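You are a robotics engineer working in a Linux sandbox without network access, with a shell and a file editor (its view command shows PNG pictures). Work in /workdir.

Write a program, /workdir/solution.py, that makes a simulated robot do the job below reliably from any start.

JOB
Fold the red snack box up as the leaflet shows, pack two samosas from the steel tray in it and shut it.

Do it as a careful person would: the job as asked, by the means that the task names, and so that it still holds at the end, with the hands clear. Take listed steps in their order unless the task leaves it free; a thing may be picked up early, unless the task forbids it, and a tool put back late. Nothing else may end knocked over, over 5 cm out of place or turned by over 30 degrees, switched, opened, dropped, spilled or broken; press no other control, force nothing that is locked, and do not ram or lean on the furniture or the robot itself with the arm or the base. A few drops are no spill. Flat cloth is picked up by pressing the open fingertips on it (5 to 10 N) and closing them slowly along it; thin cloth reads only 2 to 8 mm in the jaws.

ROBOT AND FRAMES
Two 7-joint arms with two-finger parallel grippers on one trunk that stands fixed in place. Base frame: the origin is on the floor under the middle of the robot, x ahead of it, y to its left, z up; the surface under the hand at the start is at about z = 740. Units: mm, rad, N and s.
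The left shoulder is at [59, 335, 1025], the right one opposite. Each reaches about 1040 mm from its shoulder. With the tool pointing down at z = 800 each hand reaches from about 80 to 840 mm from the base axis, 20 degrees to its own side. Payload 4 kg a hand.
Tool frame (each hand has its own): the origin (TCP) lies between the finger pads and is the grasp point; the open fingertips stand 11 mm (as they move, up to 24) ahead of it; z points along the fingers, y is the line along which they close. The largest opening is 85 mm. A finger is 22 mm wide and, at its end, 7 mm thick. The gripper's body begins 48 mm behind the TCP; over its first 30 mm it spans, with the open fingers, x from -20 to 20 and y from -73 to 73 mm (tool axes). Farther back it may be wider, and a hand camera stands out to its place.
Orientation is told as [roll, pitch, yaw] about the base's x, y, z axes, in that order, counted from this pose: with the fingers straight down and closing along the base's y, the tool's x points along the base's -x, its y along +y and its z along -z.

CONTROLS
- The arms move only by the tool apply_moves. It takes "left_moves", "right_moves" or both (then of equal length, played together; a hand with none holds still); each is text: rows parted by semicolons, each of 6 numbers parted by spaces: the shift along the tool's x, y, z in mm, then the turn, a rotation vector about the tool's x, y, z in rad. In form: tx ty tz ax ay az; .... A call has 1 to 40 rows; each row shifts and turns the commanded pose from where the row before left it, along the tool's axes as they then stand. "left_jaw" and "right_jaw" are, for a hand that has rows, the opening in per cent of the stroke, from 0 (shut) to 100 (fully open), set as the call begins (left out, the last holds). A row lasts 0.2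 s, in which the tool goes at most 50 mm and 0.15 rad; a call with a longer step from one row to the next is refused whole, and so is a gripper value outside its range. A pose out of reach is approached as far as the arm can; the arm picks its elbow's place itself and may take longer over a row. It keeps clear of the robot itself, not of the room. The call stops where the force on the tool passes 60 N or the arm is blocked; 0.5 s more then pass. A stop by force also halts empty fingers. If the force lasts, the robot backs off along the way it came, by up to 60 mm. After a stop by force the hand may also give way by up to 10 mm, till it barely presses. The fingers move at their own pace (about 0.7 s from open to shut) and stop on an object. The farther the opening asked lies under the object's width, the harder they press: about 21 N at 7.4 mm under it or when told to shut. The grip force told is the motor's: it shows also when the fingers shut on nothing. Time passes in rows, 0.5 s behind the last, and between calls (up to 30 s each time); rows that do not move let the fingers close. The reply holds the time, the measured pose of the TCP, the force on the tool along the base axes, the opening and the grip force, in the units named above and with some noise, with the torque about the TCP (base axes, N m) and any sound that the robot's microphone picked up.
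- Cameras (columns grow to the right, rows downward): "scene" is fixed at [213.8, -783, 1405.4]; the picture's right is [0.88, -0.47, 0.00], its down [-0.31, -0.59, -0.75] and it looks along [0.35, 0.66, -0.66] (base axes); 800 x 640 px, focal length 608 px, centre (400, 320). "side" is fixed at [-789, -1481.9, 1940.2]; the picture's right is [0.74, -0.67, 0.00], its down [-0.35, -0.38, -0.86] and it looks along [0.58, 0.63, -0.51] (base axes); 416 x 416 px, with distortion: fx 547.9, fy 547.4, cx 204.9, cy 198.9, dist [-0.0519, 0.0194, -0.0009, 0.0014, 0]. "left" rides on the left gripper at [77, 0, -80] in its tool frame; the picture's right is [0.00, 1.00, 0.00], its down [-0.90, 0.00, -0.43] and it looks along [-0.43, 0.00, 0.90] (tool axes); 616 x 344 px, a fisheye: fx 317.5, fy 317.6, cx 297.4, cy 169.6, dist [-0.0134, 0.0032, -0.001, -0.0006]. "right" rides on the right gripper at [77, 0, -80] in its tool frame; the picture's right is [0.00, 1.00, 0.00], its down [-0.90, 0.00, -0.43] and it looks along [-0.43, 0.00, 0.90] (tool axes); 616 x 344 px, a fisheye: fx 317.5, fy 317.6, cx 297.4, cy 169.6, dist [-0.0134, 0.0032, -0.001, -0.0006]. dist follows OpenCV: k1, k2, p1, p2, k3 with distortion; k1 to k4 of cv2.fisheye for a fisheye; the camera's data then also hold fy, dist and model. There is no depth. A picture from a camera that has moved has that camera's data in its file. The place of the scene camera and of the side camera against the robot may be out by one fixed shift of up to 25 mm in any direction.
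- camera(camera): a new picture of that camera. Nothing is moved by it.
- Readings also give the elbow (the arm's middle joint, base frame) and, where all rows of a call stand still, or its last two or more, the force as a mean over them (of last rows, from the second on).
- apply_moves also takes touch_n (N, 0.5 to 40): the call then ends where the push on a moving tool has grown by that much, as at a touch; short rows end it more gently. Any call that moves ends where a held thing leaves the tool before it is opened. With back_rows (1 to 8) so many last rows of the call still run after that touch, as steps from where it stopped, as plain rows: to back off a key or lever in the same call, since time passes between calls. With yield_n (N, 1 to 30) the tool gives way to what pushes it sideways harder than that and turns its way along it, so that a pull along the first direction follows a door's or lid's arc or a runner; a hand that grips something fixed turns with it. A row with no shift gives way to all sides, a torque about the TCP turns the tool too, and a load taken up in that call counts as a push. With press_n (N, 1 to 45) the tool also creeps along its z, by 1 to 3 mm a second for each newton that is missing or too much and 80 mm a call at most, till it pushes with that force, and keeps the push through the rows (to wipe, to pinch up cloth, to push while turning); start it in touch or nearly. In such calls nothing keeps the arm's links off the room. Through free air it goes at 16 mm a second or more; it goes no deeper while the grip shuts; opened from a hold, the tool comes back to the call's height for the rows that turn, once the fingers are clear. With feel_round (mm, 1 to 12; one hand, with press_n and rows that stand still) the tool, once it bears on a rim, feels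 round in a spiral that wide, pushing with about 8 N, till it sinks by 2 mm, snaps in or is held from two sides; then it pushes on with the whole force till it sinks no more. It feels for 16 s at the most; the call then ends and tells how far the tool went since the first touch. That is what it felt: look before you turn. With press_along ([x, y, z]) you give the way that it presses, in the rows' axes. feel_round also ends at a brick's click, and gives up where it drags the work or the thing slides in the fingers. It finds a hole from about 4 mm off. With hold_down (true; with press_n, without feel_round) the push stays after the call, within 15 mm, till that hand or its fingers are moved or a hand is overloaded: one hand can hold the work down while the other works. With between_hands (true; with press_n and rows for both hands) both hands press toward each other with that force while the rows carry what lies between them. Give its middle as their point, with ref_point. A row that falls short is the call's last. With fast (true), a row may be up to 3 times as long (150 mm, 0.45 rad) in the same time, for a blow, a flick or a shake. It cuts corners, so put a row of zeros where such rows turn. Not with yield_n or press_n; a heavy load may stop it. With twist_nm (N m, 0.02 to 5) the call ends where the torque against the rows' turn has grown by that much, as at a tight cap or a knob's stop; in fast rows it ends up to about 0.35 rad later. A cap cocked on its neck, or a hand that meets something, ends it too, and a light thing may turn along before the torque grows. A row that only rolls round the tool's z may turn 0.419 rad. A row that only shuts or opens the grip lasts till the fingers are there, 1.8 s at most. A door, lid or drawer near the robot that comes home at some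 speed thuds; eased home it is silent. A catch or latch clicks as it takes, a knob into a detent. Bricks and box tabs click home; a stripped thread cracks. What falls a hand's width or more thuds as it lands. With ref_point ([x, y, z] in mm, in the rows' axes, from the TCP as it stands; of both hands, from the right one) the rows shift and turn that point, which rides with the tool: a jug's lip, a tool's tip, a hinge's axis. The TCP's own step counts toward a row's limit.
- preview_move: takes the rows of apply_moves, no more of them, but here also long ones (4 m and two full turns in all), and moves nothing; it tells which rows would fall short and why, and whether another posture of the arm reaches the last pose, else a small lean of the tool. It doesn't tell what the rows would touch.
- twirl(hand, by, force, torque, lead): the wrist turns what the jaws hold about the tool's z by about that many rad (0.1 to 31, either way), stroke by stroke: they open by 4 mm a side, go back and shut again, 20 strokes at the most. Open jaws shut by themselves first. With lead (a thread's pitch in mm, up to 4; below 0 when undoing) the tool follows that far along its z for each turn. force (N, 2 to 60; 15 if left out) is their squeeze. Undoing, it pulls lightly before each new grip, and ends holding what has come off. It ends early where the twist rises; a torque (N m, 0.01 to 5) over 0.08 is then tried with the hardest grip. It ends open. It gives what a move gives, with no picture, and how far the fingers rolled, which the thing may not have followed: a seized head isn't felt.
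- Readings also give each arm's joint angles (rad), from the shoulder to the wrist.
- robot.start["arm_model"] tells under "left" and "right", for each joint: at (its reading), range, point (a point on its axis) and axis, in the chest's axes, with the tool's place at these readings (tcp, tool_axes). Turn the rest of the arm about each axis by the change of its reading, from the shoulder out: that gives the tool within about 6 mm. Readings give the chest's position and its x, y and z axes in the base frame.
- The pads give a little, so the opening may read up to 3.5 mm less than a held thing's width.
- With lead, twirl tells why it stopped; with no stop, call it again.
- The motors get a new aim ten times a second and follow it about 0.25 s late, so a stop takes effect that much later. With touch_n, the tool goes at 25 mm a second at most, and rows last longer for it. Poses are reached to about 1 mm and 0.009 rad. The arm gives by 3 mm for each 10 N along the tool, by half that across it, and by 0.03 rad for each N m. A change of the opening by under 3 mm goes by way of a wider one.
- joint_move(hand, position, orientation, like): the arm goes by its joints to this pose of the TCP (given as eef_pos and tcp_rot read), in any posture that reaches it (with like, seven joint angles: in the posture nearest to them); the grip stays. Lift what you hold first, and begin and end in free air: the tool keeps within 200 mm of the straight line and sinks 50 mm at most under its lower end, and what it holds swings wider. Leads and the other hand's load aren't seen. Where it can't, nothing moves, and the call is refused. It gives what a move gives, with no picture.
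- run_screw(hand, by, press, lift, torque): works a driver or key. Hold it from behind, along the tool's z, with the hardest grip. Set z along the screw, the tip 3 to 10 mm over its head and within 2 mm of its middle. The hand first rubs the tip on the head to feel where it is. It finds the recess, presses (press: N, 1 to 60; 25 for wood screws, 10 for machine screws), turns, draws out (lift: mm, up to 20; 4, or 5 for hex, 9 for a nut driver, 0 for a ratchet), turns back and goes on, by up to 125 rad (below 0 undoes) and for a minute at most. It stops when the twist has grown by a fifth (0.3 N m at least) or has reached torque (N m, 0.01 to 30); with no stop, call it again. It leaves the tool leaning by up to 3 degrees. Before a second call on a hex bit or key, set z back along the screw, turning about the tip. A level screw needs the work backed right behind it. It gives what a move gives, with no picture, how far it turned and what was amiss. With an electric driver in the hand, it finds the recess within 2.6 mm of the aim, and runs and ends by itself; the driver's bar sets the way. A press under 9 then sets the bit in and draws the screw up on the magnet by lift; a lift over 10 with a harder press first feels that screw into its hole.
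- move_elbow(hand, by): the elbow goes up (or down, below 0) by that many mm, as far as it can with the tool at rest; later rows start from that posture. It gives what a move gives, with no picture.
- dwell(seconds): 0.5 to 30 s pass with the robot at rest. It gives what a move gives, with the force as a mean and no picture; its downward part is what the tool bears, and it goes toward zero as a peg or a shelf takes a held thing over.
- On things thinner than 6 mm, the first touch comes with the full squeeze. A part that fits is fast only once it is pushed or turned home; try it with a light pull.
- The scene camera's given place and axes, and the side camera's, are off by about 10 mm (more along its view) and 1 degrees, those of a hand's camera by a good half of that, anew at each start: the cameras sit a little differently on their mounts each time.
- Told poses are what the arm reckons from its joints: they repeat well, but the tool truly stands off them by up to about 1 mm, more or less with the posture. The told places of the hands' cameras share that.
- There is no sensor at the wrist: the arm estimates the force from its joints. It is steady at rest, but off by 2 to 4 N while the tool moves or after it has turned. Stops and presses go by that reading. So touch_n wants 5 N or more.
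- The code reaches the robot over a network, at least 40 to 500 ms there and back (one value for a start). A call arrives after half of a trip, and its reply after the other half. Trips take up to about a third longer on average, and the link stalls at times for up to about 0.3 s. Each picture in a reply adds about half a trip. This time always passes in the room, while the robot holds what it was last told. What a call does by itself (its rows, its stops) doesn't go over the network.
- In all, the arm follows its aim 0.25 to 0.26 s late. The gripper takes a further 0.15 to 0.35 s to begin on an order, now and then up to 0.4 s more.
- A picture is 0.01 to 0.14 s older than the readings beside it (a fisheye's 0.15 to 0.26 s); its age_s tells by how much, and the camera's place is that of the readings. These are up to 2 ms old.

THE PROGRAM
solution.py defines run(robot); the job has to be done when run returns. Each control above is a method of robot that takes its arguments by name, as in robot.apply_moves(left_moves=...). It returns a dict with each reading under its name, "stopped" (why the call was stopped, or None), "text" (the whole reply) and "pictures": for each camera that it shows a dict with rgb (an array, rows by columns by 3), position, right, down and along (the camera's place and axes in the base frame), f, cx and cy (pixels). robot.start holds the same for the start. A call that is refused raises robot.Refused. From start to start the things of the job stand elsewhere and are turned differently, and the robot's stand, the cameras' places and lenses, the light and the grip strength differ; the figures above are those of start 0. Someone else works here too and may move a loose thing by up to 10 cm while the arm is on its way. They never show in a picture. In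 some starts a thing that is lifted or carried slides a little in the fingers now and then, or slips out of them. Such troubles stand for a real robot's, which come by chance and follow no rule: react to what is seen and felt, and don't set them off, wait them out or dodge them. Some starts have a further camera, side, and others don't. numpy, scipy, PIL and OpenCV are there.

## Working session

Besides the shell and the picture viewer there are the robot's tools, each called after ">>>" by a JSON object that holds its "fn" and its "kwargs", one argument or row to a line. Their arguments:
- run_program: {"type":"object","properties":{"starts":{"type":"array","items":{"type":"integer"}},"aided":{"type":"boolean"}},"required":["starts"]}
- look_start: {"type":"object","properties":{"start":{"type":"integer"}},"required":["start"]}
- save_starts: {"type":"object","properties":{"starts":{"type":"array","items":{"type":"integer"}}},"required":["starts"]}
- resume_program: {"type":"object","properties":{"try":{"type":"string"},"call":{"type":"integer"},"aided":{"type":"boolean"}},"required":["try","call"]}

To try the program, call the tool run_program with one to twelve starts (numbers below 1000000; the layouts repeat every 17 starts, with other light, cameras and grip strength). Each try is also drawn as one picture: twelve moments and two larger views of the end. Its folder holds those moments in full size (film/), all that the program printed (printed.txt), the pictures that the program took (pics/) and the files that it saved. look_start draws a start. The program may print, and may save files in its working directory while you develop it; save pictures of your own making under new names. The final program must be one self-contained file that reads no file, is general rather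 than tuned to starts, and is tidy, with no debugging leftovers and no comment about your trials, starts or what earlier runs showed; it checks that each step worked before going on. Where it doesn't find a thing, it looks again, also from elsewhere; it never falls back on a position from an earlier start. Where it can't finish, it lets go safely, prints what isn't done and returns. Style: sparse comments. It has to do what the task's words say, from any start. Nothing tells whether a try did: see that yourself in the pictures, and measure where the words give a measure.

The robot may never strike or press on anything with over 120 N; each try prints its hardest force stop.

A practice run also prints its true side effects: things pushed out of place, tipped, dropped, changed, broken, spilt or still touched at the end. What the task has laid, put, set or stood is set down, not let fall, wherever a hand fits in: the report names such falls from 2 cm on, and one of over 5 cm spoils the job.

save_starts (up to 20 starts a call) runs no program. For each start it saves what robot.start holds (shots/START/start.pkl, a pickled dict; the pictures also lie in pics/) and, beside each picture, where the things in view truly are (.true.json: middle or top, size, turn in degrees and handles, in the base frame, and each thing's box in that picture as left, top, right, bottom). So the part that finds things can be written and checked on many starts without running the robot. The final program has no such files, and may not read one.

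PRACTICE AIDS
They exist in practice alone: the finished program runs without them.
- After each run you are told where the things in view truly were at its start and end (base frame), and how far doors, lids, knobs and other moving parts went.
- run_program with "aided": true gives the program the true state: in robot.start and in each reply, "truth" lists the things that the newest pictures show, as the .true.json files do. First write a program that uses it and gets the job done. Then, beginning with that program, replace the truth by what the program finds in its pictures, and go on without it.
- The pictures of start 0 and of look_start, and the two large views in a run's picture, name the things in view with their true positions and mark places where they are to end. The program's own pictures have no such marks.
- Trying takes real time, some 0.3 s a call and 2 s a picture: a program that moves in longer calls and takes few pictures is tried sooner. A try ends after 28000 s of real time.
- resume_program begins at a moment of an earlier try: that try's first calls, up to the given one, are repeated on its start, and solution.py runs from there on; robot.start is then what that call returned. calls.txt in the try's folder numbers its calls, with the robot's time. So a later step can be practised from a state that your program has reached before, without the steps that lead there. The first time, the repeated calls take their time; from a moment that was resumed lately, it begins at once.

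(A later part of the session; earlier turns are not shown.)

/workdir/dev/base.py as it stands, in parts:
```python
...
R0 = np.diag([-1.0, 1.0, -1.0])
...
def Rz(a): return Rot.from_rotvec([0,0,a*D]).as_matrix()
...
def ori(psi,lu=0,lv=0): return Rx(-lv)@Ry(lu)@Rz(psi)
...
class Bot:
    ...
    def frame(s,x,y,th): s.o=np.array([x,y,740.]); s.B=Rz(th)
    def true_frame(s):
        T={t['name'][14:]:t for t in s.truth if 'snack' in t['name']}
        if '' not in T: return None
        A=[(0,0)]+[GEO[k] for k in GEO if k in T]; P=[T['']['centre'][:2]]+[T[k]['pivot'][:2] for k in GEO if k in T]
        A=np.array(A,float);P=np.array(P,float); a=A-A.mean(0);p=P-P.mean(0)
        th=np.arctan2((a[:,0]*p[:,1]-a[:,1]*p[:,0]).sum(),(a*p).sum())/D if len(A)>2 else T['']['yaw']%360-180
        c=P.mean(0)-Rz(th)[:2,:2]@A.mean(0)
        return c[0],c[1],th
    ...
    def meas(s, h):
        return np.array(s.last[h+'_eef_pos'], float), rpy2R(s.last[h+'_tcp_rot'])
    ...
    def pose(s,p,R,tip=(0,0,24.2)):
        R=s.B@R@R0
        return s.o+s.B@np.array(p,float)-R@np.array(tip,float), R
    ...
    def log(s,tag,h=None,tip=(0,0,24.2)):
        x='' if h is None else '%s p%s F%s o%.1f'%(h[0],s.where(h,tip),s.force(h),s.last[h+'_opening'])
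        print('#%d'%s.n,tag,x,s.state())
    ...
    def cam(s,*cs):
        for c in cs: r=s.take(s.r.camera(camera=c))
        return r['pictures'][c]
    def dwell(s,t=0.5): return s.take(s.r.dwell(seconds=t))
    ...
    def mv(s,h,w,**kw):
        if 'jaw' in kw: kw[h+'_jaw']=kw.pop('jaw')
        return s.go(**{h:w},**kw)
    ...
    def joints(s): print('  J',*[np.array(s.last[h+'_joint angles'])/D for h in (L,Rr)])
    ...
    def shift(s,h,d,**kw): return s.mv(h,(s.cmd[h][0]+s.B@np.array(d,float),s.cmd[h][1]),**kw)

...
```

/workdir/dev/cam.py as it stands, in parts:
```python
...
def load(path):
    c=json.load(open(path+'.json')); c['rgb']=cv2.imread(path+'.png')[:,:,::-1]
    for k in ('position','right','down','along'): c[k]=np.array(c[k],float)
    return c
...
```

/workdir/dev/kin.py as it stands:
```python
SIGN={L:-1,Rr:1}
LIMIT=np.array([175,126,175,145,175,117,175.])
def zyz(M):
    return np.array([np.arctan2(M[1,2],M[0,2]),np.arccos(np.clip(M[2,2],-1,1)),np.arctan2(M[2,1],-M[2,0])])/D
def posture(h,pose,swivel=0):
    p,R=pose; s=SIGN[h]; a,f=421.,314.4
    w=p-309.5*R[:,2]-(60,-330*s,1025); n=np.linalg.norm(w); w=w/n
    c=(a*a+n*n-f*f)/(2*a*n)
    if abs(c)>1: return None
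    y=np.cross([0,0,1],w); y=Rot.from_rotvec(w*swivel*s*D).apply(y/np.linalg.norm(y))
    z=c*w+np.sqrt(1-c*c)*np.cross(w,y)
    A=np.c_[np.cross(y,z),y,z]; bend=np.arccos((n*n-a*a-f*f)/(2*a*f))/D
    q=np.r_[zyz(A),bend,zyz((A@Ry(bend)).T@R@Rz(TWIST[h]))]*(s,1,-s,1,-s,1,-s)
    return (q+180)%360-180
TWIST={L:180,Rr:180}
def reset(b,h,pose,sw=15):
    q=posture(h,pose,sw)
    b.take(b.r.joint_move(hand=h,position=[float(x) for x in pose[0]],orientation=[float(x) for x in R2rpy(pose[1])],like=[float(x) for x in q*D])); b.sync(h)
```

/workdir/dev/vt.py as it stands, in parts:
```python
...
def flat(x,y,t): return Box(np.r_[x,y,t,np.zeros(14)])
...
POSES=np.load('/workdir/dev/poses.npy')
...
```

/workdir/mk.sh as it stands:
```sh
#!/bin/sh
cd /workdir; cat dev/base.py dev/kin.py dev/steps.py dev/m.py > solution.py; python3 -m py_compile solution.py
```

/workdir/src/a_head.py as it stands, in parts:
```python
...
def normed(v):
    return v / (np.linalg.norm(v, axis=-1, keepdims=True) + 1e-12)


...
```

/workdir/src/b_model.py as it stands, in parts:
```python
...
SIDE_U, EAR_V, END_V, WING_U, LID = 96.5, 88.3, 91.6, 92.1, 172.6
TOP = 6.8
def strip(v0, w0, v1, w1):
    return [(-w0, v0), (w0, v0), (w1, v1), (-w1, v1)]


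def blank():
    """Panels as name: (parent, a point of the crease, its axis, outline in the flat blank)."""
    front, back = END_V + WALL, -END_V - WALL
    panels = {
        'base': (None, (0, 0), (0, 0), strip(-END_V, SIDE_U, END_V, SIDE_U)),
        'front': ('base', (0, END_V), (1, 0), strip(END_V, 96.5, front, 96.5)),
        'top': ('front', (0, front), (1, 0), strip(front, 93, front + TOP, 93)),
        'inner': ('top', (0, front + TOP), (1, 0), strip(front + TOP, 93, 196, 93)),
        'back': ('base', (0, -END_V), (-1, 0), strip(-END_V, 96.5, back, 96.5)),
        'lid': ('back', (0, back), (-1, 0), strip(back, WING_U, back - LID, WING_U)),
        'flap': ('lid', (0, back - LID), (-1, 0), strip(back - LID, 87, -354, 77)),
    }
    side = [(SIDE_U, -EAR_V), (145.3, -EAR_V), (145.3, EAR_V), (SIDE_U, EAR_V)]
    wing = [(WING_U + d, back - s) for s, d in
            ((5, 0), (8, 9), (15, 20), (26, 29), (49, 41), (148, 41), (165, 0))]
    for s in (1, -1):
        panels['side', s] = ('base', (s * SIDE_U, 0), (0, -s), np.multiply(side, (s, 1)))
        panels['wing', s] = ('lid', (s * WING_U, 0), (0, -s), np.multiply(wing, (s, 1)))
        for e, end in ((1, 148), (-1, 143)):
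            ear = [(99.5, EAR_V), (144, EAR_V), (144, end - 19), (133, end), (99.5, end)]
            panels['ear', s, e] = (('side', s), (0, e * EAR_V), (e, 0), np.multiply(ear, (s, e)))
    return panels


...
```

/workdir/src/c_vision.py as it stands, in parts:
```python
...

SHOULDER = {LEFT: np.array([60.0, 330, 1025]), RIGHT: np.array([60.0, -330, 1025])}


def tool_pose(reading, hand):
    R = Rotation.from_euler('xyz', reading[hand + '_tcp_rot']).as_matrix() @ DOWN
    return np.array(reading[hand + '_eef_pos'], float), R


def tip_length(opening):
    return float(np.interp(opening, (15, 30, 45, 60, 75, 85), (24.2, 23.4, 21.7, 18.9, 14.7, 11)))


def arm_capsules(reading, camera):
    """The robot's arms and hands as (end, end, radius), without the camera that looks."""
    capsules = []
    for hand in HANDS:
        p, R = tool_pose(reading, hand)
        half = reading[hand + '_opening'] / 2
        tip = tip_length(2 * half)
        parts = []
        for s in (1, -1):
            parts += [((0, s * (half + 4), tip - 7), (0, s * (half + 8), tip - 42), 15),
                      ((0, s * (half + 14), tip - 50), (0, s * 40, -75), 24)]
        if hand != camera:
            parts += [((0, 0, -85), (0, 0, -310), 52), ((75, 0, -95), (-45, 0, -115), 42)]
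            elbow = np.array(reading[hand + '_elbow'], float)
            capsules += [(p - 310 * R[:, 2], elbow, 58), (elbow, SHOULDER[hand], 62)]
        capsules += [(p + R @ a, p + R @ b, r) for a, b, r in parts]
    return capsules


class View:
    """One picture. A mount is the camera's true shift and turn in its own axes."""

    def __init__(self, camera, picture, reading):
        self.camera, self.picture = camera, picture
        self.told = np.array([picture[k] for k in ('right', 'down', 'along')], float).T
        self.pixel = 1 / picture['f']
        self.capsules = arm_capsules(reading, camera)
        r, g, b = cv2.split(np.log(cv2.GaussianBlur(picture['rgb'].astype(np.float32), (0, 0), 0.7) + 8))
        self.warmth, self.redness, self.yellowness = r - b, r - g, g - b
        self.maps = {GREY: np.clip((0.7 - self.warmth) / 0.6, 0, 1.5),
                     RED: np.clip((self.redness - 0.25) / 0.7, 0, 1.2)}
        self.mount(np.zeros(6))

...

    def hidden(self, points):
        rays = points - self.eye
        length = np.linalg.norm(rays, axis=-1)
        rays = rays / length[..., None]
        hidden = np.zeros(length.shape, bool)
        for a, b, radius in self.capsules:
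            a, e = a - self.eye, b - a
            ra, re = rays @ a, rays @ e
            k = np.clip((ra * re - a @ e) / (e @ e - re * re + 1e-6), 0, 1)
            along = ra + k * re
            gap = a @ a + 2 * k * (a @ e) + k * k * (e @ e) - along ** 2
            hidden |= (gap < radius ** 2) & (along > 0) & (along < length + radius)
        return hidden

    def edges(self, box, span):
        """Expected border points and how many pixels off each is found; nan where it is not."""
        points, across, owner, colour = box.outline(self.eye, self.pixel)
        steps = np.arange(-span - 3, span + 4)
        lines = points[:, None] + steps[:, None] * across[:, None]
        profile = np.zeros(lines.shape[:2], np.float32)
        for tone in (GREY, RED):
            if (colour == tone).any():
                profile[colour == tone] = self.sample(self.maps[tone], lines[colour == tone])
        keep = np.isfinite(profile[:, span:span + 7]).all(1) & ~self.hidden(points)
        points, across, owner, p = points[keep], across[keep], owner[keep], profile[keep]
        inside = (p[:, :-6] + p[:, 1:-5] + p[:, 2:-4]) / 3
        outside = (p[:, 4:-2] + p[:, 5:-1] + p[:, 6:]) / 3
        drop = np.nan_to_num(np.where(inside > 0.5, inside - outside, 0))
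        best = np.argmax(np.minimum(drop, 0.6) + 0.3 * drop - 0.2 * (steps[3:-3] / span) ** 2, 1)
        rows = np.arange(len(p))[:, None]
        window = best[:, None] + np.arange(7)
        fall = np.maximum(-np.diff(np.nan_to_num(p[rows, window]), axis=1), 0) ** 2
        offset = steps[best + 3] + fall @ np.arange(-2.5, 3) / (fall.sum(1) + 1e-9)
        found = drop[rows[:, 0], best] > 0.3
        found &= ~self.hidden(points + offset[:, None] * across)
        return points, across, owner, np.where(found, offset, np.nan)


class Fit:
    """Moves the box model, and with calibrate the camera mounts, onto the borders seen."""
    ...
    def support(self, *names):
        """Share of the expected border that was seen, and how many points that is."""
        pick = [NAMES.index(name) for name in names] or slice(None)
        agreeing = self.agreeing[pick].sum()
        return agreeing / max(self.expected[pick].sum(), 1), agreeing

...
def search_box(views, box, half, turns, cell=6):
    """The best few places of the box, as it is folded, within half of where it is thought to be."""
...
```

```bash
cd /workdir; for r in 041 042 047 049; do echo "== $r"; cat runs/${r}_start14/printed.txt | sed -e 's/Sf=[^ ]* Sn=[^ ]* //' -e 's/  */ /g' | cut -c1-160; done
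```

```text
== 041
#4 press l p[ -0.5 193. -0.5] F[ 0.8 12. 5.6] o0.0 Eff=79.9 Efn=78.3 | box 0.0 0.0 0.0 z0 t0
#6 lift l p[ -0.5 169.9 44.5] F[1.3 7.5 2.2] o0.0 Eff=79.9 Efn=78.3 F=1.7 T=38.8 I=15.5 | box -0.0 -0.2 0.0 z0 t0
#7 under l p[ -0.9 191.4 12.9] F[-2.4 11.9 5.4] o0.0 Eff=79.9 Efn=78.3 T=18.6 I=3.9 | box -0.0 -0.2 0.0 z0 t0
#8 F up l p[-0.7 74.9 88.6] F[-1.4 2.2 1.8] o0.0 Eff=85.6 Efn=86 F=75.6 T=39.1 I=12.7 | box 0.2 -0.2 0.0 z0 t0
#9 roll 45 l p[-0.2 67.2 83.8] F[1.6 2.2 2.1] o0.0 Eff=88.3 Efn=88.3 F=84.8 T=35.9 I=11.1 | box 0.2 -0.2 0.0 z0 t0
#10 roll 60 l p[-0.1 60.8 77.5] F[0.1 2.8 3.5] o0.0 Eff=97.7 Efn=97.1 F=91.7 T=35.3 I=11.4 | box 0.2 -0.2 0.0 z0 t0
#11 roll 75 l p[-0.1 56.7 69.2] F[0. 0. 6.4] o0.0 Eff=100.9 Efn=100.9 F=92.2 T=43.8 I=16.4 | box 0.2 -0.2 0.0 z0 t0
#12 roll 90 l p[-0. 54. 62.5] F[-1.4 1.7 10.7] o0.0 Eff=103.4 Efn=103.4 F=92.2 T=52 I=19.6 | box 0.2 -0.2 0.0 z0 t0
#13 roll 105 l p[ 0.1 53.3 55.5] F[-3.6 1.1 14.1] o0.0 Eff=102.2 Efn=102.2 F=91.9 T=43.3 I=45.8 | box 0.2 -0.2 0.0 z0 t0
#14 roll 120 l p[-0.1 54.2 53. ] F[-3.5 0.4 26.7] o0.0 Eff=101.1 Efn=101.1 F=91.7 T=38.2 I=57.9 | box 0.2 -0.0 0.0 z0 t0
#15 rolled l p[-0. 56.9 43.4] F[ 0.5 -0.1 7.8] o0.0 Eff=93.6 Efn=93.6 F=90.5 T=51.6 I=72.4 | box 0.2 -0.0 0.0 z0 t0
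#16 off l p[ -0.1 160.1 125.8] F[ 0.2 -0.8 1.5] o0.0 Eff=80.4 Efn=81.8 F=51.7 T=26.4 I=38.3 | box 0.2 -0.0 0.0 z0 t0
#18 up l p[-0.8 94.9 32.1] F[-0.8 3.6 0.4] o85.0 Eff=88.1 Efn=88.3 F=83.9 T=26.4 I=38.1 | box 0.2 -0.0 0.0 z0 t0
#19 pinch 70 54 l p[-0.2 93.9 32.6] F[ 0.7 -0.9 0.8] o54.2 Eff=89 Efn=88.9 F=86.6 T=28.5 I=40.8 | box 0.2 -0.0 0.0 z0 t0
#20 pinch 85 50 l p[-0.3 94.6 30.8] F[-0.9 1.3 -0.5] o51.1 Eff=90.1 Efn=88.4 F=84.5 T=33.8 I=52.5 | box 0.2 -0.0 0.0 z0 t0
#21 pinch 100 46 l p[-0.4 93.8 30.6] F[ 1.3 -0. 0.8] o46.9 Eff=89.9 Efn=89.9 F=87 T=36.2 I=59.5 | box 0.2 -0.0 0.0 z0 t0
#22 pinch 112 41 l p[-0.4 96.2 29.8] F[-1.8 5.7 6.9] o36.0 Eff=89.2 Efn=89.2 F=87.9 T=28.4 I=85.1 | box 0.2 -0.0 0.0 z0 t0
#23 pinch 124 37 l p[-0.5 93.3 29.2] F[-0. -0.8 4.5] o38.5 Eff=89.1 Efn=89.1 F=87.4 T=34.6 I=81.9 | box 0.2 -0.0 0.0 z0 t0
#24 pinch 136 32 l p[-0.5 92.7 28.1] F[-0.3 -1.4 6.7] o33.9 Eff=89.3 Efn=89.3 F=88.1 T=33.3 I=93.2 | box 0.2 -0.0 0.0 z0 t0
#25 pinch 148 26 l p[-0.4 92.5 27.5] F[-0.9 -0.9 8.5] o28.3 Eff=89.4 Efn=89.4 F=88.6 T=35 I=101.9 | box 0.2 -0.0 0.0 z0 t0
#26 pinch 160 19 l p[-0.5 92. 26.6] F[-1.6 0.3 11.4] o22.8 Eff=89.5 Efn=89.5 F=89 T=39.6 I=109.1 | box 0.4 -0.0 0.0 z0 t0
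#27 pinch 170 14 l p[-0.1 91.6 24.3] F[-0.8 -2. 9.2] o17.5 Eff=89.5 Efn=89.5 F=89.4 T=46.4 I=114.4 | box 0.4 -0.0 0.0 z0 t0
#28 shut l p[-0.3 88.4 23. ] F[-0. 1.5 13.1] o9.1 Eff=90 Efn=90 F=90.6 T=58.1 I=121.2 | box 0.4 -0.0 0.0 z0 t0
#31 press r p[-74.4 85.1 53.7] F[-5.4 -4.1 33.7] o0.0 Eff=90 Efn=90 F=90.5 T=60.6 I=118.9 | box 0.6 -0.0 -0.1 z2 t1
#32 jaw l p[-0.3 88.7 23. ] F[ 0.3 0.5 -0.5] o13.3 Eff=89.6 Efn=89.6 F=89.5 T=70.4 I=104.4 | box 0.8 -0.0 -0.1 z2 t1
#33 jaw l p[ 0.9 88.9 23.1] F[3.3 1.8 1.8] o9.1 Eff=89.6 Efn=89.6 F=90 T=71.6 I=108.6 | box 0.6 0.2 -0.3 z1 t1
 >> heard: click, click
#34 jaw l p[ 0.3 88.7 22.3] F[ 0.8 -0.4 -1.5] o13.3 Eff=89.6 Efn=89.6 F=89.5 T=84.1 I=95 | box 0.6 0.2 -0.3 z2 t1
== 042
#12 held r p[ 0.3 -334. 18.2] F[0.5 0.7 0. ] o0.0 Ebf=89.7 Ebn=89.9 B=4.9 Lid=4.7 | box -0.1 2.6 0.2 z0 t0
#13 a80 r p[ 0.2 -172.7 197.3] F[ 0.4 -1.6 2.7] o0.0 Ebf=89.7 Ebn=89.9 B=36.8 Lid=38.7 Tk=1.5 | box 0.1 2.4 0.0 z0 t0
#14 root r p[ -0.5 -142. 19.7] F[-0.3 0.9 1.3] o0.0 Ebf=89.7 Ebn=89.9 B=23.3 Lid=49.7 | box 0.5 1.8 0.3 z0 t0
#16 B15 r p[ 0.1 -139. 25.1] F[ 1.4 -0.3 -1.9] o0.0 Ebf=89.7 Ebn=89.9 B=25.2 Lid=49.5 | box 0.5 1.8 0.3 z0 t0
#17 B25 r p[ 0.1 -136.7 33.2] F[-1.4 -0.9 -1. ] o0.0 Ebf=89.7 Ebn=89.9 B=27.3 Lid=49 | box 0.5 1.8 0.3 z0 t0
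#18 B35 r p[ 0.4 -132.2 40.6] F[-0.4 -1. -3.6] o0.0 Ebf=89.7 Ebn=89.9 B=36.5 Lid=41.9 | box 0.5 1.8 0.3 z0 t0
#19 B45 r p[ 0.1 -126.8 46.6] F[ 0.4 -3.3 -2.4] o0.0 Ebf=89.7 Ebn=89.9 B=44.1 Lid=41.2 | box 0.5 1.8 0.3 z0 t0
#20 up r p[ 1. -89.2 50.4] F[ 0. -2.2 13. ] o0.0 Ebf=89.9 Ebn=89.9 B=90.4 Lid=38.6 | box 0.7 1.8 0.3 z0 t0
#21 held r p[ 1.2 -89.2 50.3] F[ 0.7 -3. 13.4] o0.0 Ebf=90 Ebn=90 B=90.5 Lid=38.4 | box 0.7 1.8 0.3 z0 t0
#24 off r p[ -0.5 -247.9 45.2] F[-1.6 1.7 0.1] o0.0 Ebf=90 Ebn=90 B=44.3 Lid=31.9 | box 0.7 1.8 0.3 z0 t0
== 047
#8 hold l p[ -0.3 -54.7 2.5] F[-5.4 4.6 42.1] o0.0 B=43.9 Lid=31.5 | box 0.0 0.0 0.0 z0 t0
#11 grip r p[ 123.1 -158.5 165.9] F[ 1.1 1. -2. ] o2.8 B=44.9 Lid=31.2 Tk=1 | box 0.8 -0.6 0.3 z0 t0
#13 held r p[ 79.2 -132.3 173.5] F[ 4.1 0.6 -1.6] o2.8 B=46.4 Lid=30.3 Wf=118.2 Tk=1 | box 1.0 -1.0 0.0 z0 t0
#16 off r p[ 102.3 -158.5 285.2] F[-1.5 0.4 0.2] o31.8 B=44.3 Lid=29.2 Tk=1 | box 1.3 -1.5 0.0 z0 t0
#20 grip r p[-122.8 -157.6 166.9] F[ 2.6 -0.7 1.5] o2.8 B=45.4 Lid=31.3 Wn=0.8 Tk=1 | box 0.4 -0.2 0.3 z0 t0
#22 held r p[ -75.9 -131. 173. ] F[ 1.2 -0.1 0. ] o3.1 B=44.7 Lid=31.7 Wn=117.9 Tk=1 | box 0.8 -0.2 0.2 z0 t0
#25 off r p[-102.2 -156.6 285.3] F[ 0.5 0.2 -2.7] o31.8 B=44.2 Lid=32.4 Tk=1 | box 1.2 -0.3 0.3 z0 t0
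#26 hold l p[ -0.5 -54.9 2.2] F[-2.8 2.5 40.8] o0.0 B=44.2 Lid=32.4 Wn=68.1 Tk=1 | box 0.0 0.0 0.0 z0 t0
#27 side r p[-135.4 -146.3 174.9] F[ 0.7 0.6 -1.7] o32.9 B=44.2 Lid=32.4 Wn=68.1 Tk=1 | box 0.2 -0.0 0.0 z0 t0
#28 in 105 r p[-104.5 -146.6 175.4] F[-1.7 -0.4 -1.4] o32.9 B=43.7 Lid=31.6 Wn=89.7 Tk=0.9 | box 0.2 -0.0 0.0 z0 t0
#29 in 92 r p[ -98.3 -146.3 174.8] F[-13.5 -0.8 1.8] o33.2 B=41.3 Lid=35.5 Wn=94.6 Tk=0.9 | box 1.8 -0.7 0.9 z0 t0
#30 in 80 r p[ -89. -146.5 173.9] F[-17.2 -3.6 -0.5] o33.2 B=38 Lid=41.2 Wn=96.9 Tk=0.9 | box 5.5 -1.9 3.1 z0 t0
#31 pinch r p[ -87.8 -151.3 170.9] F[-13.1 -2.3 -1.3] o21.7 B=36.7 Lid=43.1 Wn=99.3 Tk=0.9 | box 5.7 -1.9 3.2 z0 t0
 >> stopped in row 3 (right hand): the held thing left the tool; the commanded pose is now the measured one
#33 pinch r p[ -84.6 -155.9 169.4] F[-13. -1. -0.9] o13.3 B=37.9 Lid=42.3 Wn=114.3 Tk=0.9 | box 6.3 -1.7 3.5 z0 t0
#34 pinched r p[ -83. -156.2 169.7] F[-10.8 -0.5 -1.4] o13.3 B=38.5 Lid=41.7 Wn=114 Tk=0.9 | box 6.5 -1.7 4.1 z0 t0
#36 off r p[-133. -175.2 283.7] F[-0.5 0.5 -2.2] o33.2 B=44.2 Lid=30.5 Wf=68.2 Wn=68.1 | box 6.5 -1.7 4.1 z0 t0
#38 side r p[ 136.9 -147.7 175.5] F[ 0.5 -0.1 1.3] o33.2 B=44.2 Lid=30.5 Wf=68.2 Tk=0.9 | box -0.3 0.6 -0.1 z0 t0
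#39 in 105 r p[ 107.7 -147.6 176. ] F[ 2.4 0.6 -1.7] o33.2 B=43.9 Lid=30.2 Wf=82.9 Tk=0.9 | box -0.7 0.9 -0.3 z0 t0
#40 in 92 r p[ 99.6 -148.9 176.4] F[10.1 -0. -1.8] o33.2 B=44.5 Lid=29.4 Wf=90.9 Tk=0.9 | box -2.0 0.0 -1.1 z0 t0
#41 in 80 r p[ 90.7 -150. 178. ] F[16. -1.2 -0.4] o33.2 B=45.5 Lid=29.6 Wf=93 Tk=0.9 | box -5.3 -2.0 -3.0 z0 t0
#42 pinch r p[ 89.2 -154.5 175. ] F[12.9 -2.9 0.7] o22.0 B=43 Lid=32.9 Wf=93.5 Tk=0.9 | box -5.6 -1.7 -3.4 z0 t0
#43 pinch r p[ 87.9 -158.3 172.5] F[10.9 -3.1 -0.6] o11.9 B=41.6 Lid=34.4 Wf=93.3 Tk=0.9 | box -6.3 -2.1 -3.7 z0 t0
#44 pinched r p[ 86.1 -158.3 172.6] F[ 8.5 -2.8 1.3] o11.9 B=41.6 Lid=34.6 Wf=93.5 Tk=0.9 | box -6.9 -1.8 -4.1 z0 t0
#46 off r p[ 136.2 -176.2 284.1] F[ 0.7 1.4 -1.8] o33.2 B=45.6 Lid=32.4 Wf=68.3 Wn=68.1 | box -6.6 -1.6 -4.0 z0 t0
#47 hold l p[-10.9 -56.3 2.5] F[-2.8 -3.1 43.4] o0.0 B=45.6 Lid=32.4 Wf=68.3 Wn=68.1 | box -6.6 -1.6 -4.0 z0 t0
== 049
#3 in r p[ -83.6 -150.8 172. ] F[-12.2 -0.4 2.6] o42.0 B=41.7 Lid=35.9 Wf=68.3 Wn=121 | box 1.6 -0.9 0.9 z0 t0
#4 pinch r p[ -81.6 -158.3 171.8] F[-8.9 -2. 2.3] o5.9 B=44.7 Lid=32.6 Wf=68.2 Wn=172 Tk=-3.9 | box 2.1 -1.1 1.2 z0 t0
#5 pinched r p[ -79.9 -158.5 172.2] F[-6.2 -2.3 0.3] o5.9 B=45.9 Lid=31 Wf=68.2 Wn=172 Tk=-3.4 | box 3.2 -0.6 1.4 z0 t0
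#7 off r p[-134.8 -178.1 280.7] F[ 0.5 -1.5 -2.2] o42.0 B=45.1 Lid=30.8 Wf=68.2 Wn=101.5 Tk=-1.3 | box 3.2 -0.6 1.4 z0 t0
#10 in r p[ 83.2 -155.9 172.3] F[12.9 -0.7 -2.3] o42.0 B=45.2 Lid=30.4 Wf=122.5 Wn=101.5 Tk=-1.6 | box -1.1 -0.7 -0.8 z0 t0
#11 pinch r p[ 81.3 -160.7 171.9] F[ 9.4 -0.5 -0.3] o8.4 B=45.6 Lid=30.1 Wf=164.5 Wn=101.5 Tk=-3.1 | box -1.7 -1.3 -1.1 z0 t0
#12 pinched r p[ 80.1 -160.9 172. ] F[ 7.1 -1.9 0.8] o8.4 B=45.7 Lid=30.2 Wf=164.5 Wn=101.5 Tk=-3 | box -2.3 -1.4 -1.4 z0 t0
#14 off r p[ 134.9 -182.6 278. ] F[-0.8 0.3 -2.9] o41.6 B=44.2 Lid=31.5 Wf=97.4 Wn=101.5 Tk=-1 | box -2.1 -1.5 -1.4 z0 t0
#20 hold l p[ 4.4 16.5 25. ] F[-0.6 -2.2 24.2] o0.0 B=40.4 Lid=29.6 Wf=97.4 Tk=-1 | box 0.0 0.0 0.0 z1 t0
#23 grip r p[ 19.8 -177.9 210. ] F[-0.8 -1. -2.1] o2.8 B=42.9 Lid=30.2 Wf=97.3 | box 0.0 0.6 0.0 z1 t1
#24 rolled r p[ 19.8 -261.5 139.4] F[ 1.7 1. -1.5] o2.8 Lid=19.4 Wf=97.3 Wn=101.4 Tk=92.6 | box -0.4 0.4 -0.3 z1 t0
 J [ -0.1 51. -44.2 126. -30.9 -16.7 2.6] [ 23.4 35.7 -21.3 111.5 54.7 72.7 -72. ]
#26 held r p[ 19.3 -261.4 139.6] F[ 0.8 0.7 -1.7] o2.8 Lid=19.6 Wf=97.3 Wn=101.4 Tk=92.7 | box -0.7 0.5 -0.4 z1 t0
#27 back r p[ 19.3 -192.5 199.6] F[ 1.4 -2.4 -2. ] o3.1 B=38 Lid=28.6 Wf=97.3 Tk=55.2 | box -0.6 0.4 -0.3 z1 t0
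#29 off r p[ 19.7 -149.2 268.2] F[ 1.1 -0.8 -2.7] o42.7 B=37.8 Lid=28.8 Wf=97.3 Tk=52.8 | box -0.8 0.4 -0.5 z1 t0
#31 end r p[ 19.7 -149.2 268.2] F[ 1.1 -0.8 -2.7] o42.7 B=37.8 Lid=28.8 Tk=52.8 | box -0.8 0.4 -0.5 z1 t0
```

```bash
cd /workdir
python3 - <<'E'
import re
s=open('src/b_model.py').read()
s=s.replace("strip(front, 93, front + TOP, 93)","strip(front, 92.3, front + TOP, 92.3)").replace("strip(front + TOP, 93, 196, 93)","strip(front + TOP, 92.3, 195.6, 92.3)")
s=s.replace("87, -354, 77)","86.6, -353.8, 76.6)").replace("(148, 41), (165, 0)","(149, 41), (166, 0)").replace("((1, 148), (-1, 143))","((1, 149), (-1, 143.7))").replace("(144, EAR_V), (144, end - 19)","(143.7, EAR_V), (143.7, end - 19)").replace("145.3","145.5")
open('src/b_model.py','w').write(s)
E
cat > dev/m.py <<'E'
DATA=[]
def snap(b,tag,*cams):
    b.dwell(0.5)
    for c in cams:
        p=b.cam(c); DATA.append(dict(tag=tag,cam=c,pic=p,last={k:v for k,v in b.last.items() if k not in('pictures','truth')},truth=b.truth))
def main(robot):
    b=Bot(robot); b.frame(*b.true_frame())
    park={L:(np.array([380,380,1050.]),Rz(180)@R0),Rr:(np.array([380,-480,1050.]),Rz(180)@R0)}
    try:
        for h in (L,Rr): reset(b,h,park[h])
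        b.joints(); snap(b,'park','scene')
        b.mv(Rr,[b.pose((0,-20,200),ori(180)),b.pose((0,-20,15),ori(180),(0,0,11))],jaw=100); b.shift(Rr,(0,0,-25),step=3,touch_n=5)
        p,R=b.cmd[Rr]; b.log('touch',Rr,(0,0,11))
        b.mv(Rr,[(p,R)]*3+[(p+(-120,0,0),Rz(-32)@R)],step=8,turn=0.04,press_n=12); snap(b,'dragged','scene'); b.log('dragged',Rr,(0,0,11))
        print(b.true_frame(),b.meas(Rr)[0]-p); b.shift(Rr,(0,0,100)); snap(b,'dragged','scene'); b.frame(*b.true_frame()); print(b.true_frame())
        for h,views in ((Rr,[(50,-80,250,180),(0,-130,250,100),(0,-40,250,265),(0,-100,120,180)]),(L,[(50,0,250,180),(0,-40,250,90),(0,40,250,250),(0,100,120,180)])):
            for u,v,H,psi in views:
                try: b.mv(h,b.pose((u,v,H),ori(psi),(0,0,0)))
                except Short: pass
                snap(b,'view',h)
            b.joints()
            b.mv(h,park[h])
    finally: pickle.dump(DATA,open('data.pkl','wb'))
E
./mk.sh
```

```text
(no output)
```

>>> {"fn": "run_program", "kwargs": {
  "starts": [9],
  "aided": true
}}

```text
start 9: the program ran to its end; ended at 70 s after 38 calls; force stops 0; side effects: none; picture: runs/055_start9/film.png
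truly, at the start (base frame, mm): red snack box middle [591.0, -158.0, 741.0], turned -158.0 degrees; samosa middle [465.0, 135.0, 753.0], turned -68.0 degrees; red snack box inside top [592.0, -160.0, 743.0], turned -158.0 degrees; samosa middle [537.0, 176.0, 753.0], turned 132.0 degrees; red snack box right side middle [479.0, -203.0, 741.0], turned to 0.0 degrees (shut 90.0, open 0.0); red snack box right back ear middle [521.0, -310.0, 741.0], turned to 0.0 degrees (shut 90.0, open 0.0); red snack box right front ear middle [435.0, -94.0, 741.0], turned to -0.0 degrees (shut 90.0, open 0.0); red snack box back wall middle [634.0, -266.0, 741.0], turned to -0.0 degrees (shut 90.0, open 0.0); red snack box front wall middle [548.0, -50.0, 741.0], turned to -0.0 degrees (shut 90.0, open 0.0); steel tray middle [499.0, 156.0, 745.0], turned 120.0 degrees; red snack box wall top middle [538.0, -24.0, 741.0], turned to -0.0 degrees (shut 90.0, open 0.0); red snack box right lid wing middle [573.0, -413.0, 741.0], turned to 0.0 degrees (shut 90.0, open 0.0); red snack box inner wall middle [528.0, 1.0, 741.0], turned to 0.0 degrees (shut 90.0, open 0.0); red snack box lid middle [675.0, -370.0, 741.0], turned to 0.0 degrees (shut 90.0, open 0.0); red snack box left side middle [704.0, -114.0, 741.0], turned to 0.0 degrees (shut 90.0, open 0.0); red snack box left back ear middle [746.0, -221.0, 741.0], turned to 0.0 degrees (shut 90.0, open 0.0)
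truly, at the end (base frame, mm): red snack box middle [498.0, -158.0, 741.0], turned -163.0 degrees; samosa middle [465.0, 135.0, 753.0], turned -68.0 degrees; red snack box inside top [498.0, -159.0, 743.0], turned -163.0 degrees; samosa middle [537.0, 176.0, 753.0], turned 132.0 degrees; red snack box right lid wing middle [460.0, -411.0, 742.0], turned to 0.0 degrees (shut 90.0, open 0.0); red snack box right back ear middle [417.0, -304.0, 742.0], turned to 0.3 degrees (shut 90.0, open 0.0); red snack box lid middle [565.0, -375.0, 742.0], turned to -0.0 degrees (shut 90.0, open 0.0); red snack box lid flap middle [597.0, -476.0, 742.0], turned to 0.0 degrees (shut 90.0, open 0.0); steel tray middle [499.0, 156.0, 745.0], turned 120.0 degrees; red snack box back wall middle [532.0, -269.0, 742.0], turned to 0.0 degrees (shut 90.0, open 0.0); red snack box right side middle [382.0, -193.0, 742.0], turned to 0.3 degrees (shut 90.0, open 0.0); red snack box left lid wing middle [672.0, -345.0, 742.0], turned to 0.0 degrees (shut 90.0, open 0.0)
truly, parts that move: red snack box right side turns from 90 (shut) to 0 (open) degrees: 0 at the start, 0 to 0.3 on the way, 0.3 at the end; red snack box right back ear turns from 90 (shut) to 0 (open) degrees: 0 at the start, 0 to 0.3 on the way, 0.3 at the end; red snack box right front ear turns from 90 (shut) to 0 (open) degrees: -0 at the start, -0 to -0 on the way, 0 at the end; red snack box back wall turns from 90 (shut) to 0 (open) degrees: -0 at the start, -0 to -0 on the way, 0 at the end; red snack box front wall turns from 90 (shut) to 0 (open) degrees: -0 at the start, -0 to 0.1 on the way, 0.1 at the end; red snack box wall top turns from 90 (shut) to 0 (open) degrees: -0 at the start, -0 to -0 on the way, -0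 at the end; red snack box right lid wing turns from 90 (shut) to 0 (open) degrees: 0 at the start, 0 to 0 on the way, 0 at the end; red snack box inner wall turns from 90 (shut) to 0 (open) degrees: 0 at the start, 0 to 0 on the way, -0 at the end
  J [-71.8  11.9 -73.6 101.5  11.9  75.3  -4.6] [-72.3  13.3 -57.4  97.2  11.4  75.6  12.8]
#6 touch r p[ -0.2 -20.3   2.8] F[0.1 0.7 0. ] o85.2  | box 0.0 0.0 -0.0 z0 t0
#9 dragged r p[-106.4   22.1   -2. ] F[ 5.4 -1.  12. ] o88.0  | box -86.6 34.9 -4.4 z0 t0
(np.float64(498.0), np.float64(-157.6), np.float64(17.18202487760264)) [-114.5    0.4   -4.8]
(np.float64(498.0), np.float64(-157.6), np.float64(17.18202487760264))
  J [-71.8  11.9 -73.5 101.5  11.8  75.2  -4.5] [-17.7  42.7 -43.8  96.2  34.   56.1 -21.3]
   >> left hand out of reach, approached as far as the arm can: row 9 (row 9: joint 4 at its end (1 is at the shoulder); short by 6.0 mm and 0.14 rad)
#29 ABORT l[ 15.3 -25.4 225.5] F[-0.2 -2.4  4.5] r[-211.3 -271.8  280. ] F[ 1.6  0.8 -0.6]  | box 0.0 0.0 0.0 z0 t0
  J [ 22.6  51.7 -43.   74.8  35.7  66.8 -85.5] [-68.9  13.  -53.6  97.9  11.2  75.4  12.8]
```

```bash
cd /workdir
python3 - <<'E'
s=open('src/c_vision.py').read()
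a=s.index('def arm_capsules'); b=s.index('class View')
s=s[:a]+'''def hand_spheres(pose, opening, whole=True):
    """The hand as rows of x, y, z, radius; without whole, only the fingers."""
    half, tip = opening / 2, tip_length(opening)
    balls = [(0, s * y, z, r) for s in (1, -1) for y, z, r in (
        (half + 3, tip - 8, 12), (half + 3, tip - 22, 12), (half + 5, tip - 36, 14),
        (0.7 * half + 18, tip - 54, 20), (0.3 * half + 40, -62, 22))]
    if whole:
        balls += [(0, 0, z, 44) for z in range(-85, -330, -45)]
        balls += [(80, 0, -95, 32), (-42, 0, -113, 28), (50, 22, -180, 28), (50, -22, -180, 28)]
    balls = np.array(balls, float)
    return np.c_[pose[0] + balls[:, :3] @ pose[1].T, balls[:, 3]]


def robot_spheres(reading, camera):
    """What of the robot may stand in the way of that camera."""
    parts = []
    for hand in HANDS:
        p, R = pose = tool_pose(reading, hand)
        parts.append(hand_spheres(pose, reading[hand + '_opening'], hand != camera))
        if hand != camera:
            elbow = reading[hand + '_elbow']
            links = np.r_[np.linspace(p - WRIST * R[:, 2], elbow, 8), np.linspace(elbow, SHOULDER[hand], 9)]
            parts.append(np.c_[links, np.full(len(links), 55)])
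    return np.vstack(parts)


'''+s[b:]
s=s.replace("self.capsules = arm_capsules(reading, camera)","self.spheres = robot_spheres(reading, camera)")
a=s.index('    def hidden'); b=s.index('    def edges')
s=s[:a]+'''    def hidden(self, points):
        rays, centres = points - self.eye, self.spheres[:, :3] - self.eye
        along = normed(rays) @ centres.T
        inside = dot(centres, centres) - along ** 2 < (self.spheres[:, 3] + 3) ** 2
        return (inside & (along > 0) & (along < np.linalg.norm(rays, axis=-1)[..., None] + 10)).any(-1)

'''+s[b:]
s=s.replace("RIGHT: np.array([60.0, -330, 1025])}\n","RIGHT: np.array([60.0, -330, 1025])}\nUPPER_ARM, FOREARM, WRIST = 421.0, 314.4, 309.5\n")
open('src/c_vision.py','w').write(s)
E
cat > /tmp/p.py <<'E'
exec(open('/workdir/dev/vt.py').read())
d=pickle.load(open('/workdir/runs/055_start9/data.pkl','rb'))
sp=np.r_[30,30,5,np.full(14,0.01)]
T=np.array([498,-157.6,17.18])
for cam in ('left','right'):
    V=[View(x['cam'],x['pic'],x['last']) for x in d if x['cam']==cam and x['tag']=='view']
    f=Fit(V,flat(*T),sp,Z,True,(20,12,8,5,4,4,4,4))
    print(cam,f.box.values[:3]-T,f.mounts[cam],f.support())
V=[View(x['cam'],x['pic'],x['last']) for x in d if x['tag']=='view']
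f=Fit(V,flat(*T),sp,Z,True,(20,12,8,5,4,4,4,4)); print(f.box.values[:3]-T,f.mounts,f.support())
for s in range(17):
    st=pickle.load(open('/workdir/shots/%d/start.pkl'%s,'rb'))
    V=[View(c,st['pictures'][c],st) for c in ('scene','left','right')]
    t=time.time(); P=search_box(V,flat(450,-150,0),np.array((252,282)),range(-60,61,6)); t=time.time()-t
    Q=search_box(V[:1],flat(*POSES[s]),np.array((90,90)),[POSES[s][2]])[0]
    m=dict(Z); m['scene']=np.r_[(np.r_[POSES[s][:2],740]-Q.origin)@V[0].told,0,0,0]
    f=Fit(V[:1],flat(*POSES[s]),np.full(17,.01),m,True,(20,12,8,5,4,4,4,4))
    print(s,P[0].values[:3]-POSES[s],'%.1fs'%t,Q.values[:2]-POSES[s][:2],f.mounts['scene'],'%.2f %d'%f.support())
E
python3 /tmp/p.py
```

```text
left [-0.91 -1.3   0.07] [ 0.89 -1.81 14.27  0.36  0.35 -0.13] (np.float64(0.887517146776406), np.float64(647.0))
right [-0.31 -1.79 -0.44] [-2.36  2.1   4.16  0.03 -0.16 -0.13] (np.float64(0.9472913616398243), np.float64(647.0))
[-0.83 -1.6  -0.12] {'left': array([ 1.23, -2.2 , 14.31,  0.31,  0.29,  0.05]), 'right': array([-2.94,  2.18,  4.21,  0.04, -0.04, -0.42]), 'scene': array([0., 0., 0., 0., 0., 0.]), 'side': array([0., 0., 0., 0., 0., 0.])} (np.float64(0.9135364989369241), np.float64(1289.0))
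0 [21.47 -3.11  2.28] 1.9s [24. -6.] [-15.74   9.45  -2.34   0.16  -0.46   0.64] 0.93 248
1 [  8.76   5.27 -10.58] 1.8s [-30. -12.] [-31.34   2.35  19.89   0.55  -0.05   0.01] 0.95 258
2 [ 8.99 -1.96 -0.29] 1.8s [-18. -18.] [12.61 -3.16 35.03  0.41 -0.    0.56] 0.99 270
3 [-2.6   1.13 -0.15] 1.8s [-18.  -6.] [12.7  -2.86 24.32  0.06  0.36  0.79] 0.85 229
4 [5.08 9.02 0.61] 1.8s [12.  6.] [ 1.79 -8.43 23.65 -0.52  0.82 -0.31] 0.90 246
5 [12.16 10.31  2.72] 1.8s [18. 12.] [-10.92   3.29   7.55  -0.23   0.     0.45] 0.99 267
6 [-1.07  0.66  1.02] 1.9s [-12. -36.] [-2.05 16.14 -3.3  -0.61  0.1   0.65] 0.97 236
7 [-23.67  37.34   3.68] 1.9s [-24.  36.] [ 10.28  14.55 -21.48   0.02   1.01  -0.3 ] 0.94 250
8 [-0.49  0.97  0.34] 1.9s [-30.   0.] [15.3  13.21 14.68  1.73  0.38 -0.07] 0.99 264
9 [-3.22  2.05  2.44] 1.8s [18. 12.] [ 4.83  3.49  6.29 -0.31 -0.68  0.23] 1.00 260
10 [-4.01 -2.14  2.69] 1.9s [-6. -6.] [-0.12 -3.25 26.39  0.    0.14 -1.29] 0.88 228
11 [ 0.03 -4.73  2.52] 1.8s [-42.  12.] [31.44 -1.05 11.26 -0.3   0.42 -0.2 ] 0.99 269
12 [-7.98 -2.45  1.64] 1.9s [-12. -12.] [-1.28 -7.38 -3.29 -0.37 -0.83  1.22] 0.97 259
13 [ 6.56  1.75 -2.09] 1.8s [-12.  -6.] [ 11.23  19.31 -23.88   0.64  -0.53   0.05] 0.80 206
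14 [ 2.62 21.63 -1.8 ] 1.8s [-12.  24.] [ 7.66 11.75  7.48 -0.64  0.53 -0.45] 0.99 267
15 [ 1.95  5.34 -1.22] 1.7s [-18.   0.] [ 11.69 -11.56  11.5   -0.75   0.32  -0.4 ] 1.00 268
16 [ 0.38 -8.39  2.18] 1.8s [-24.  12.] [ -2.76 -12.36  10.87   0.48  -0.34   0.24] 0.96 261
```

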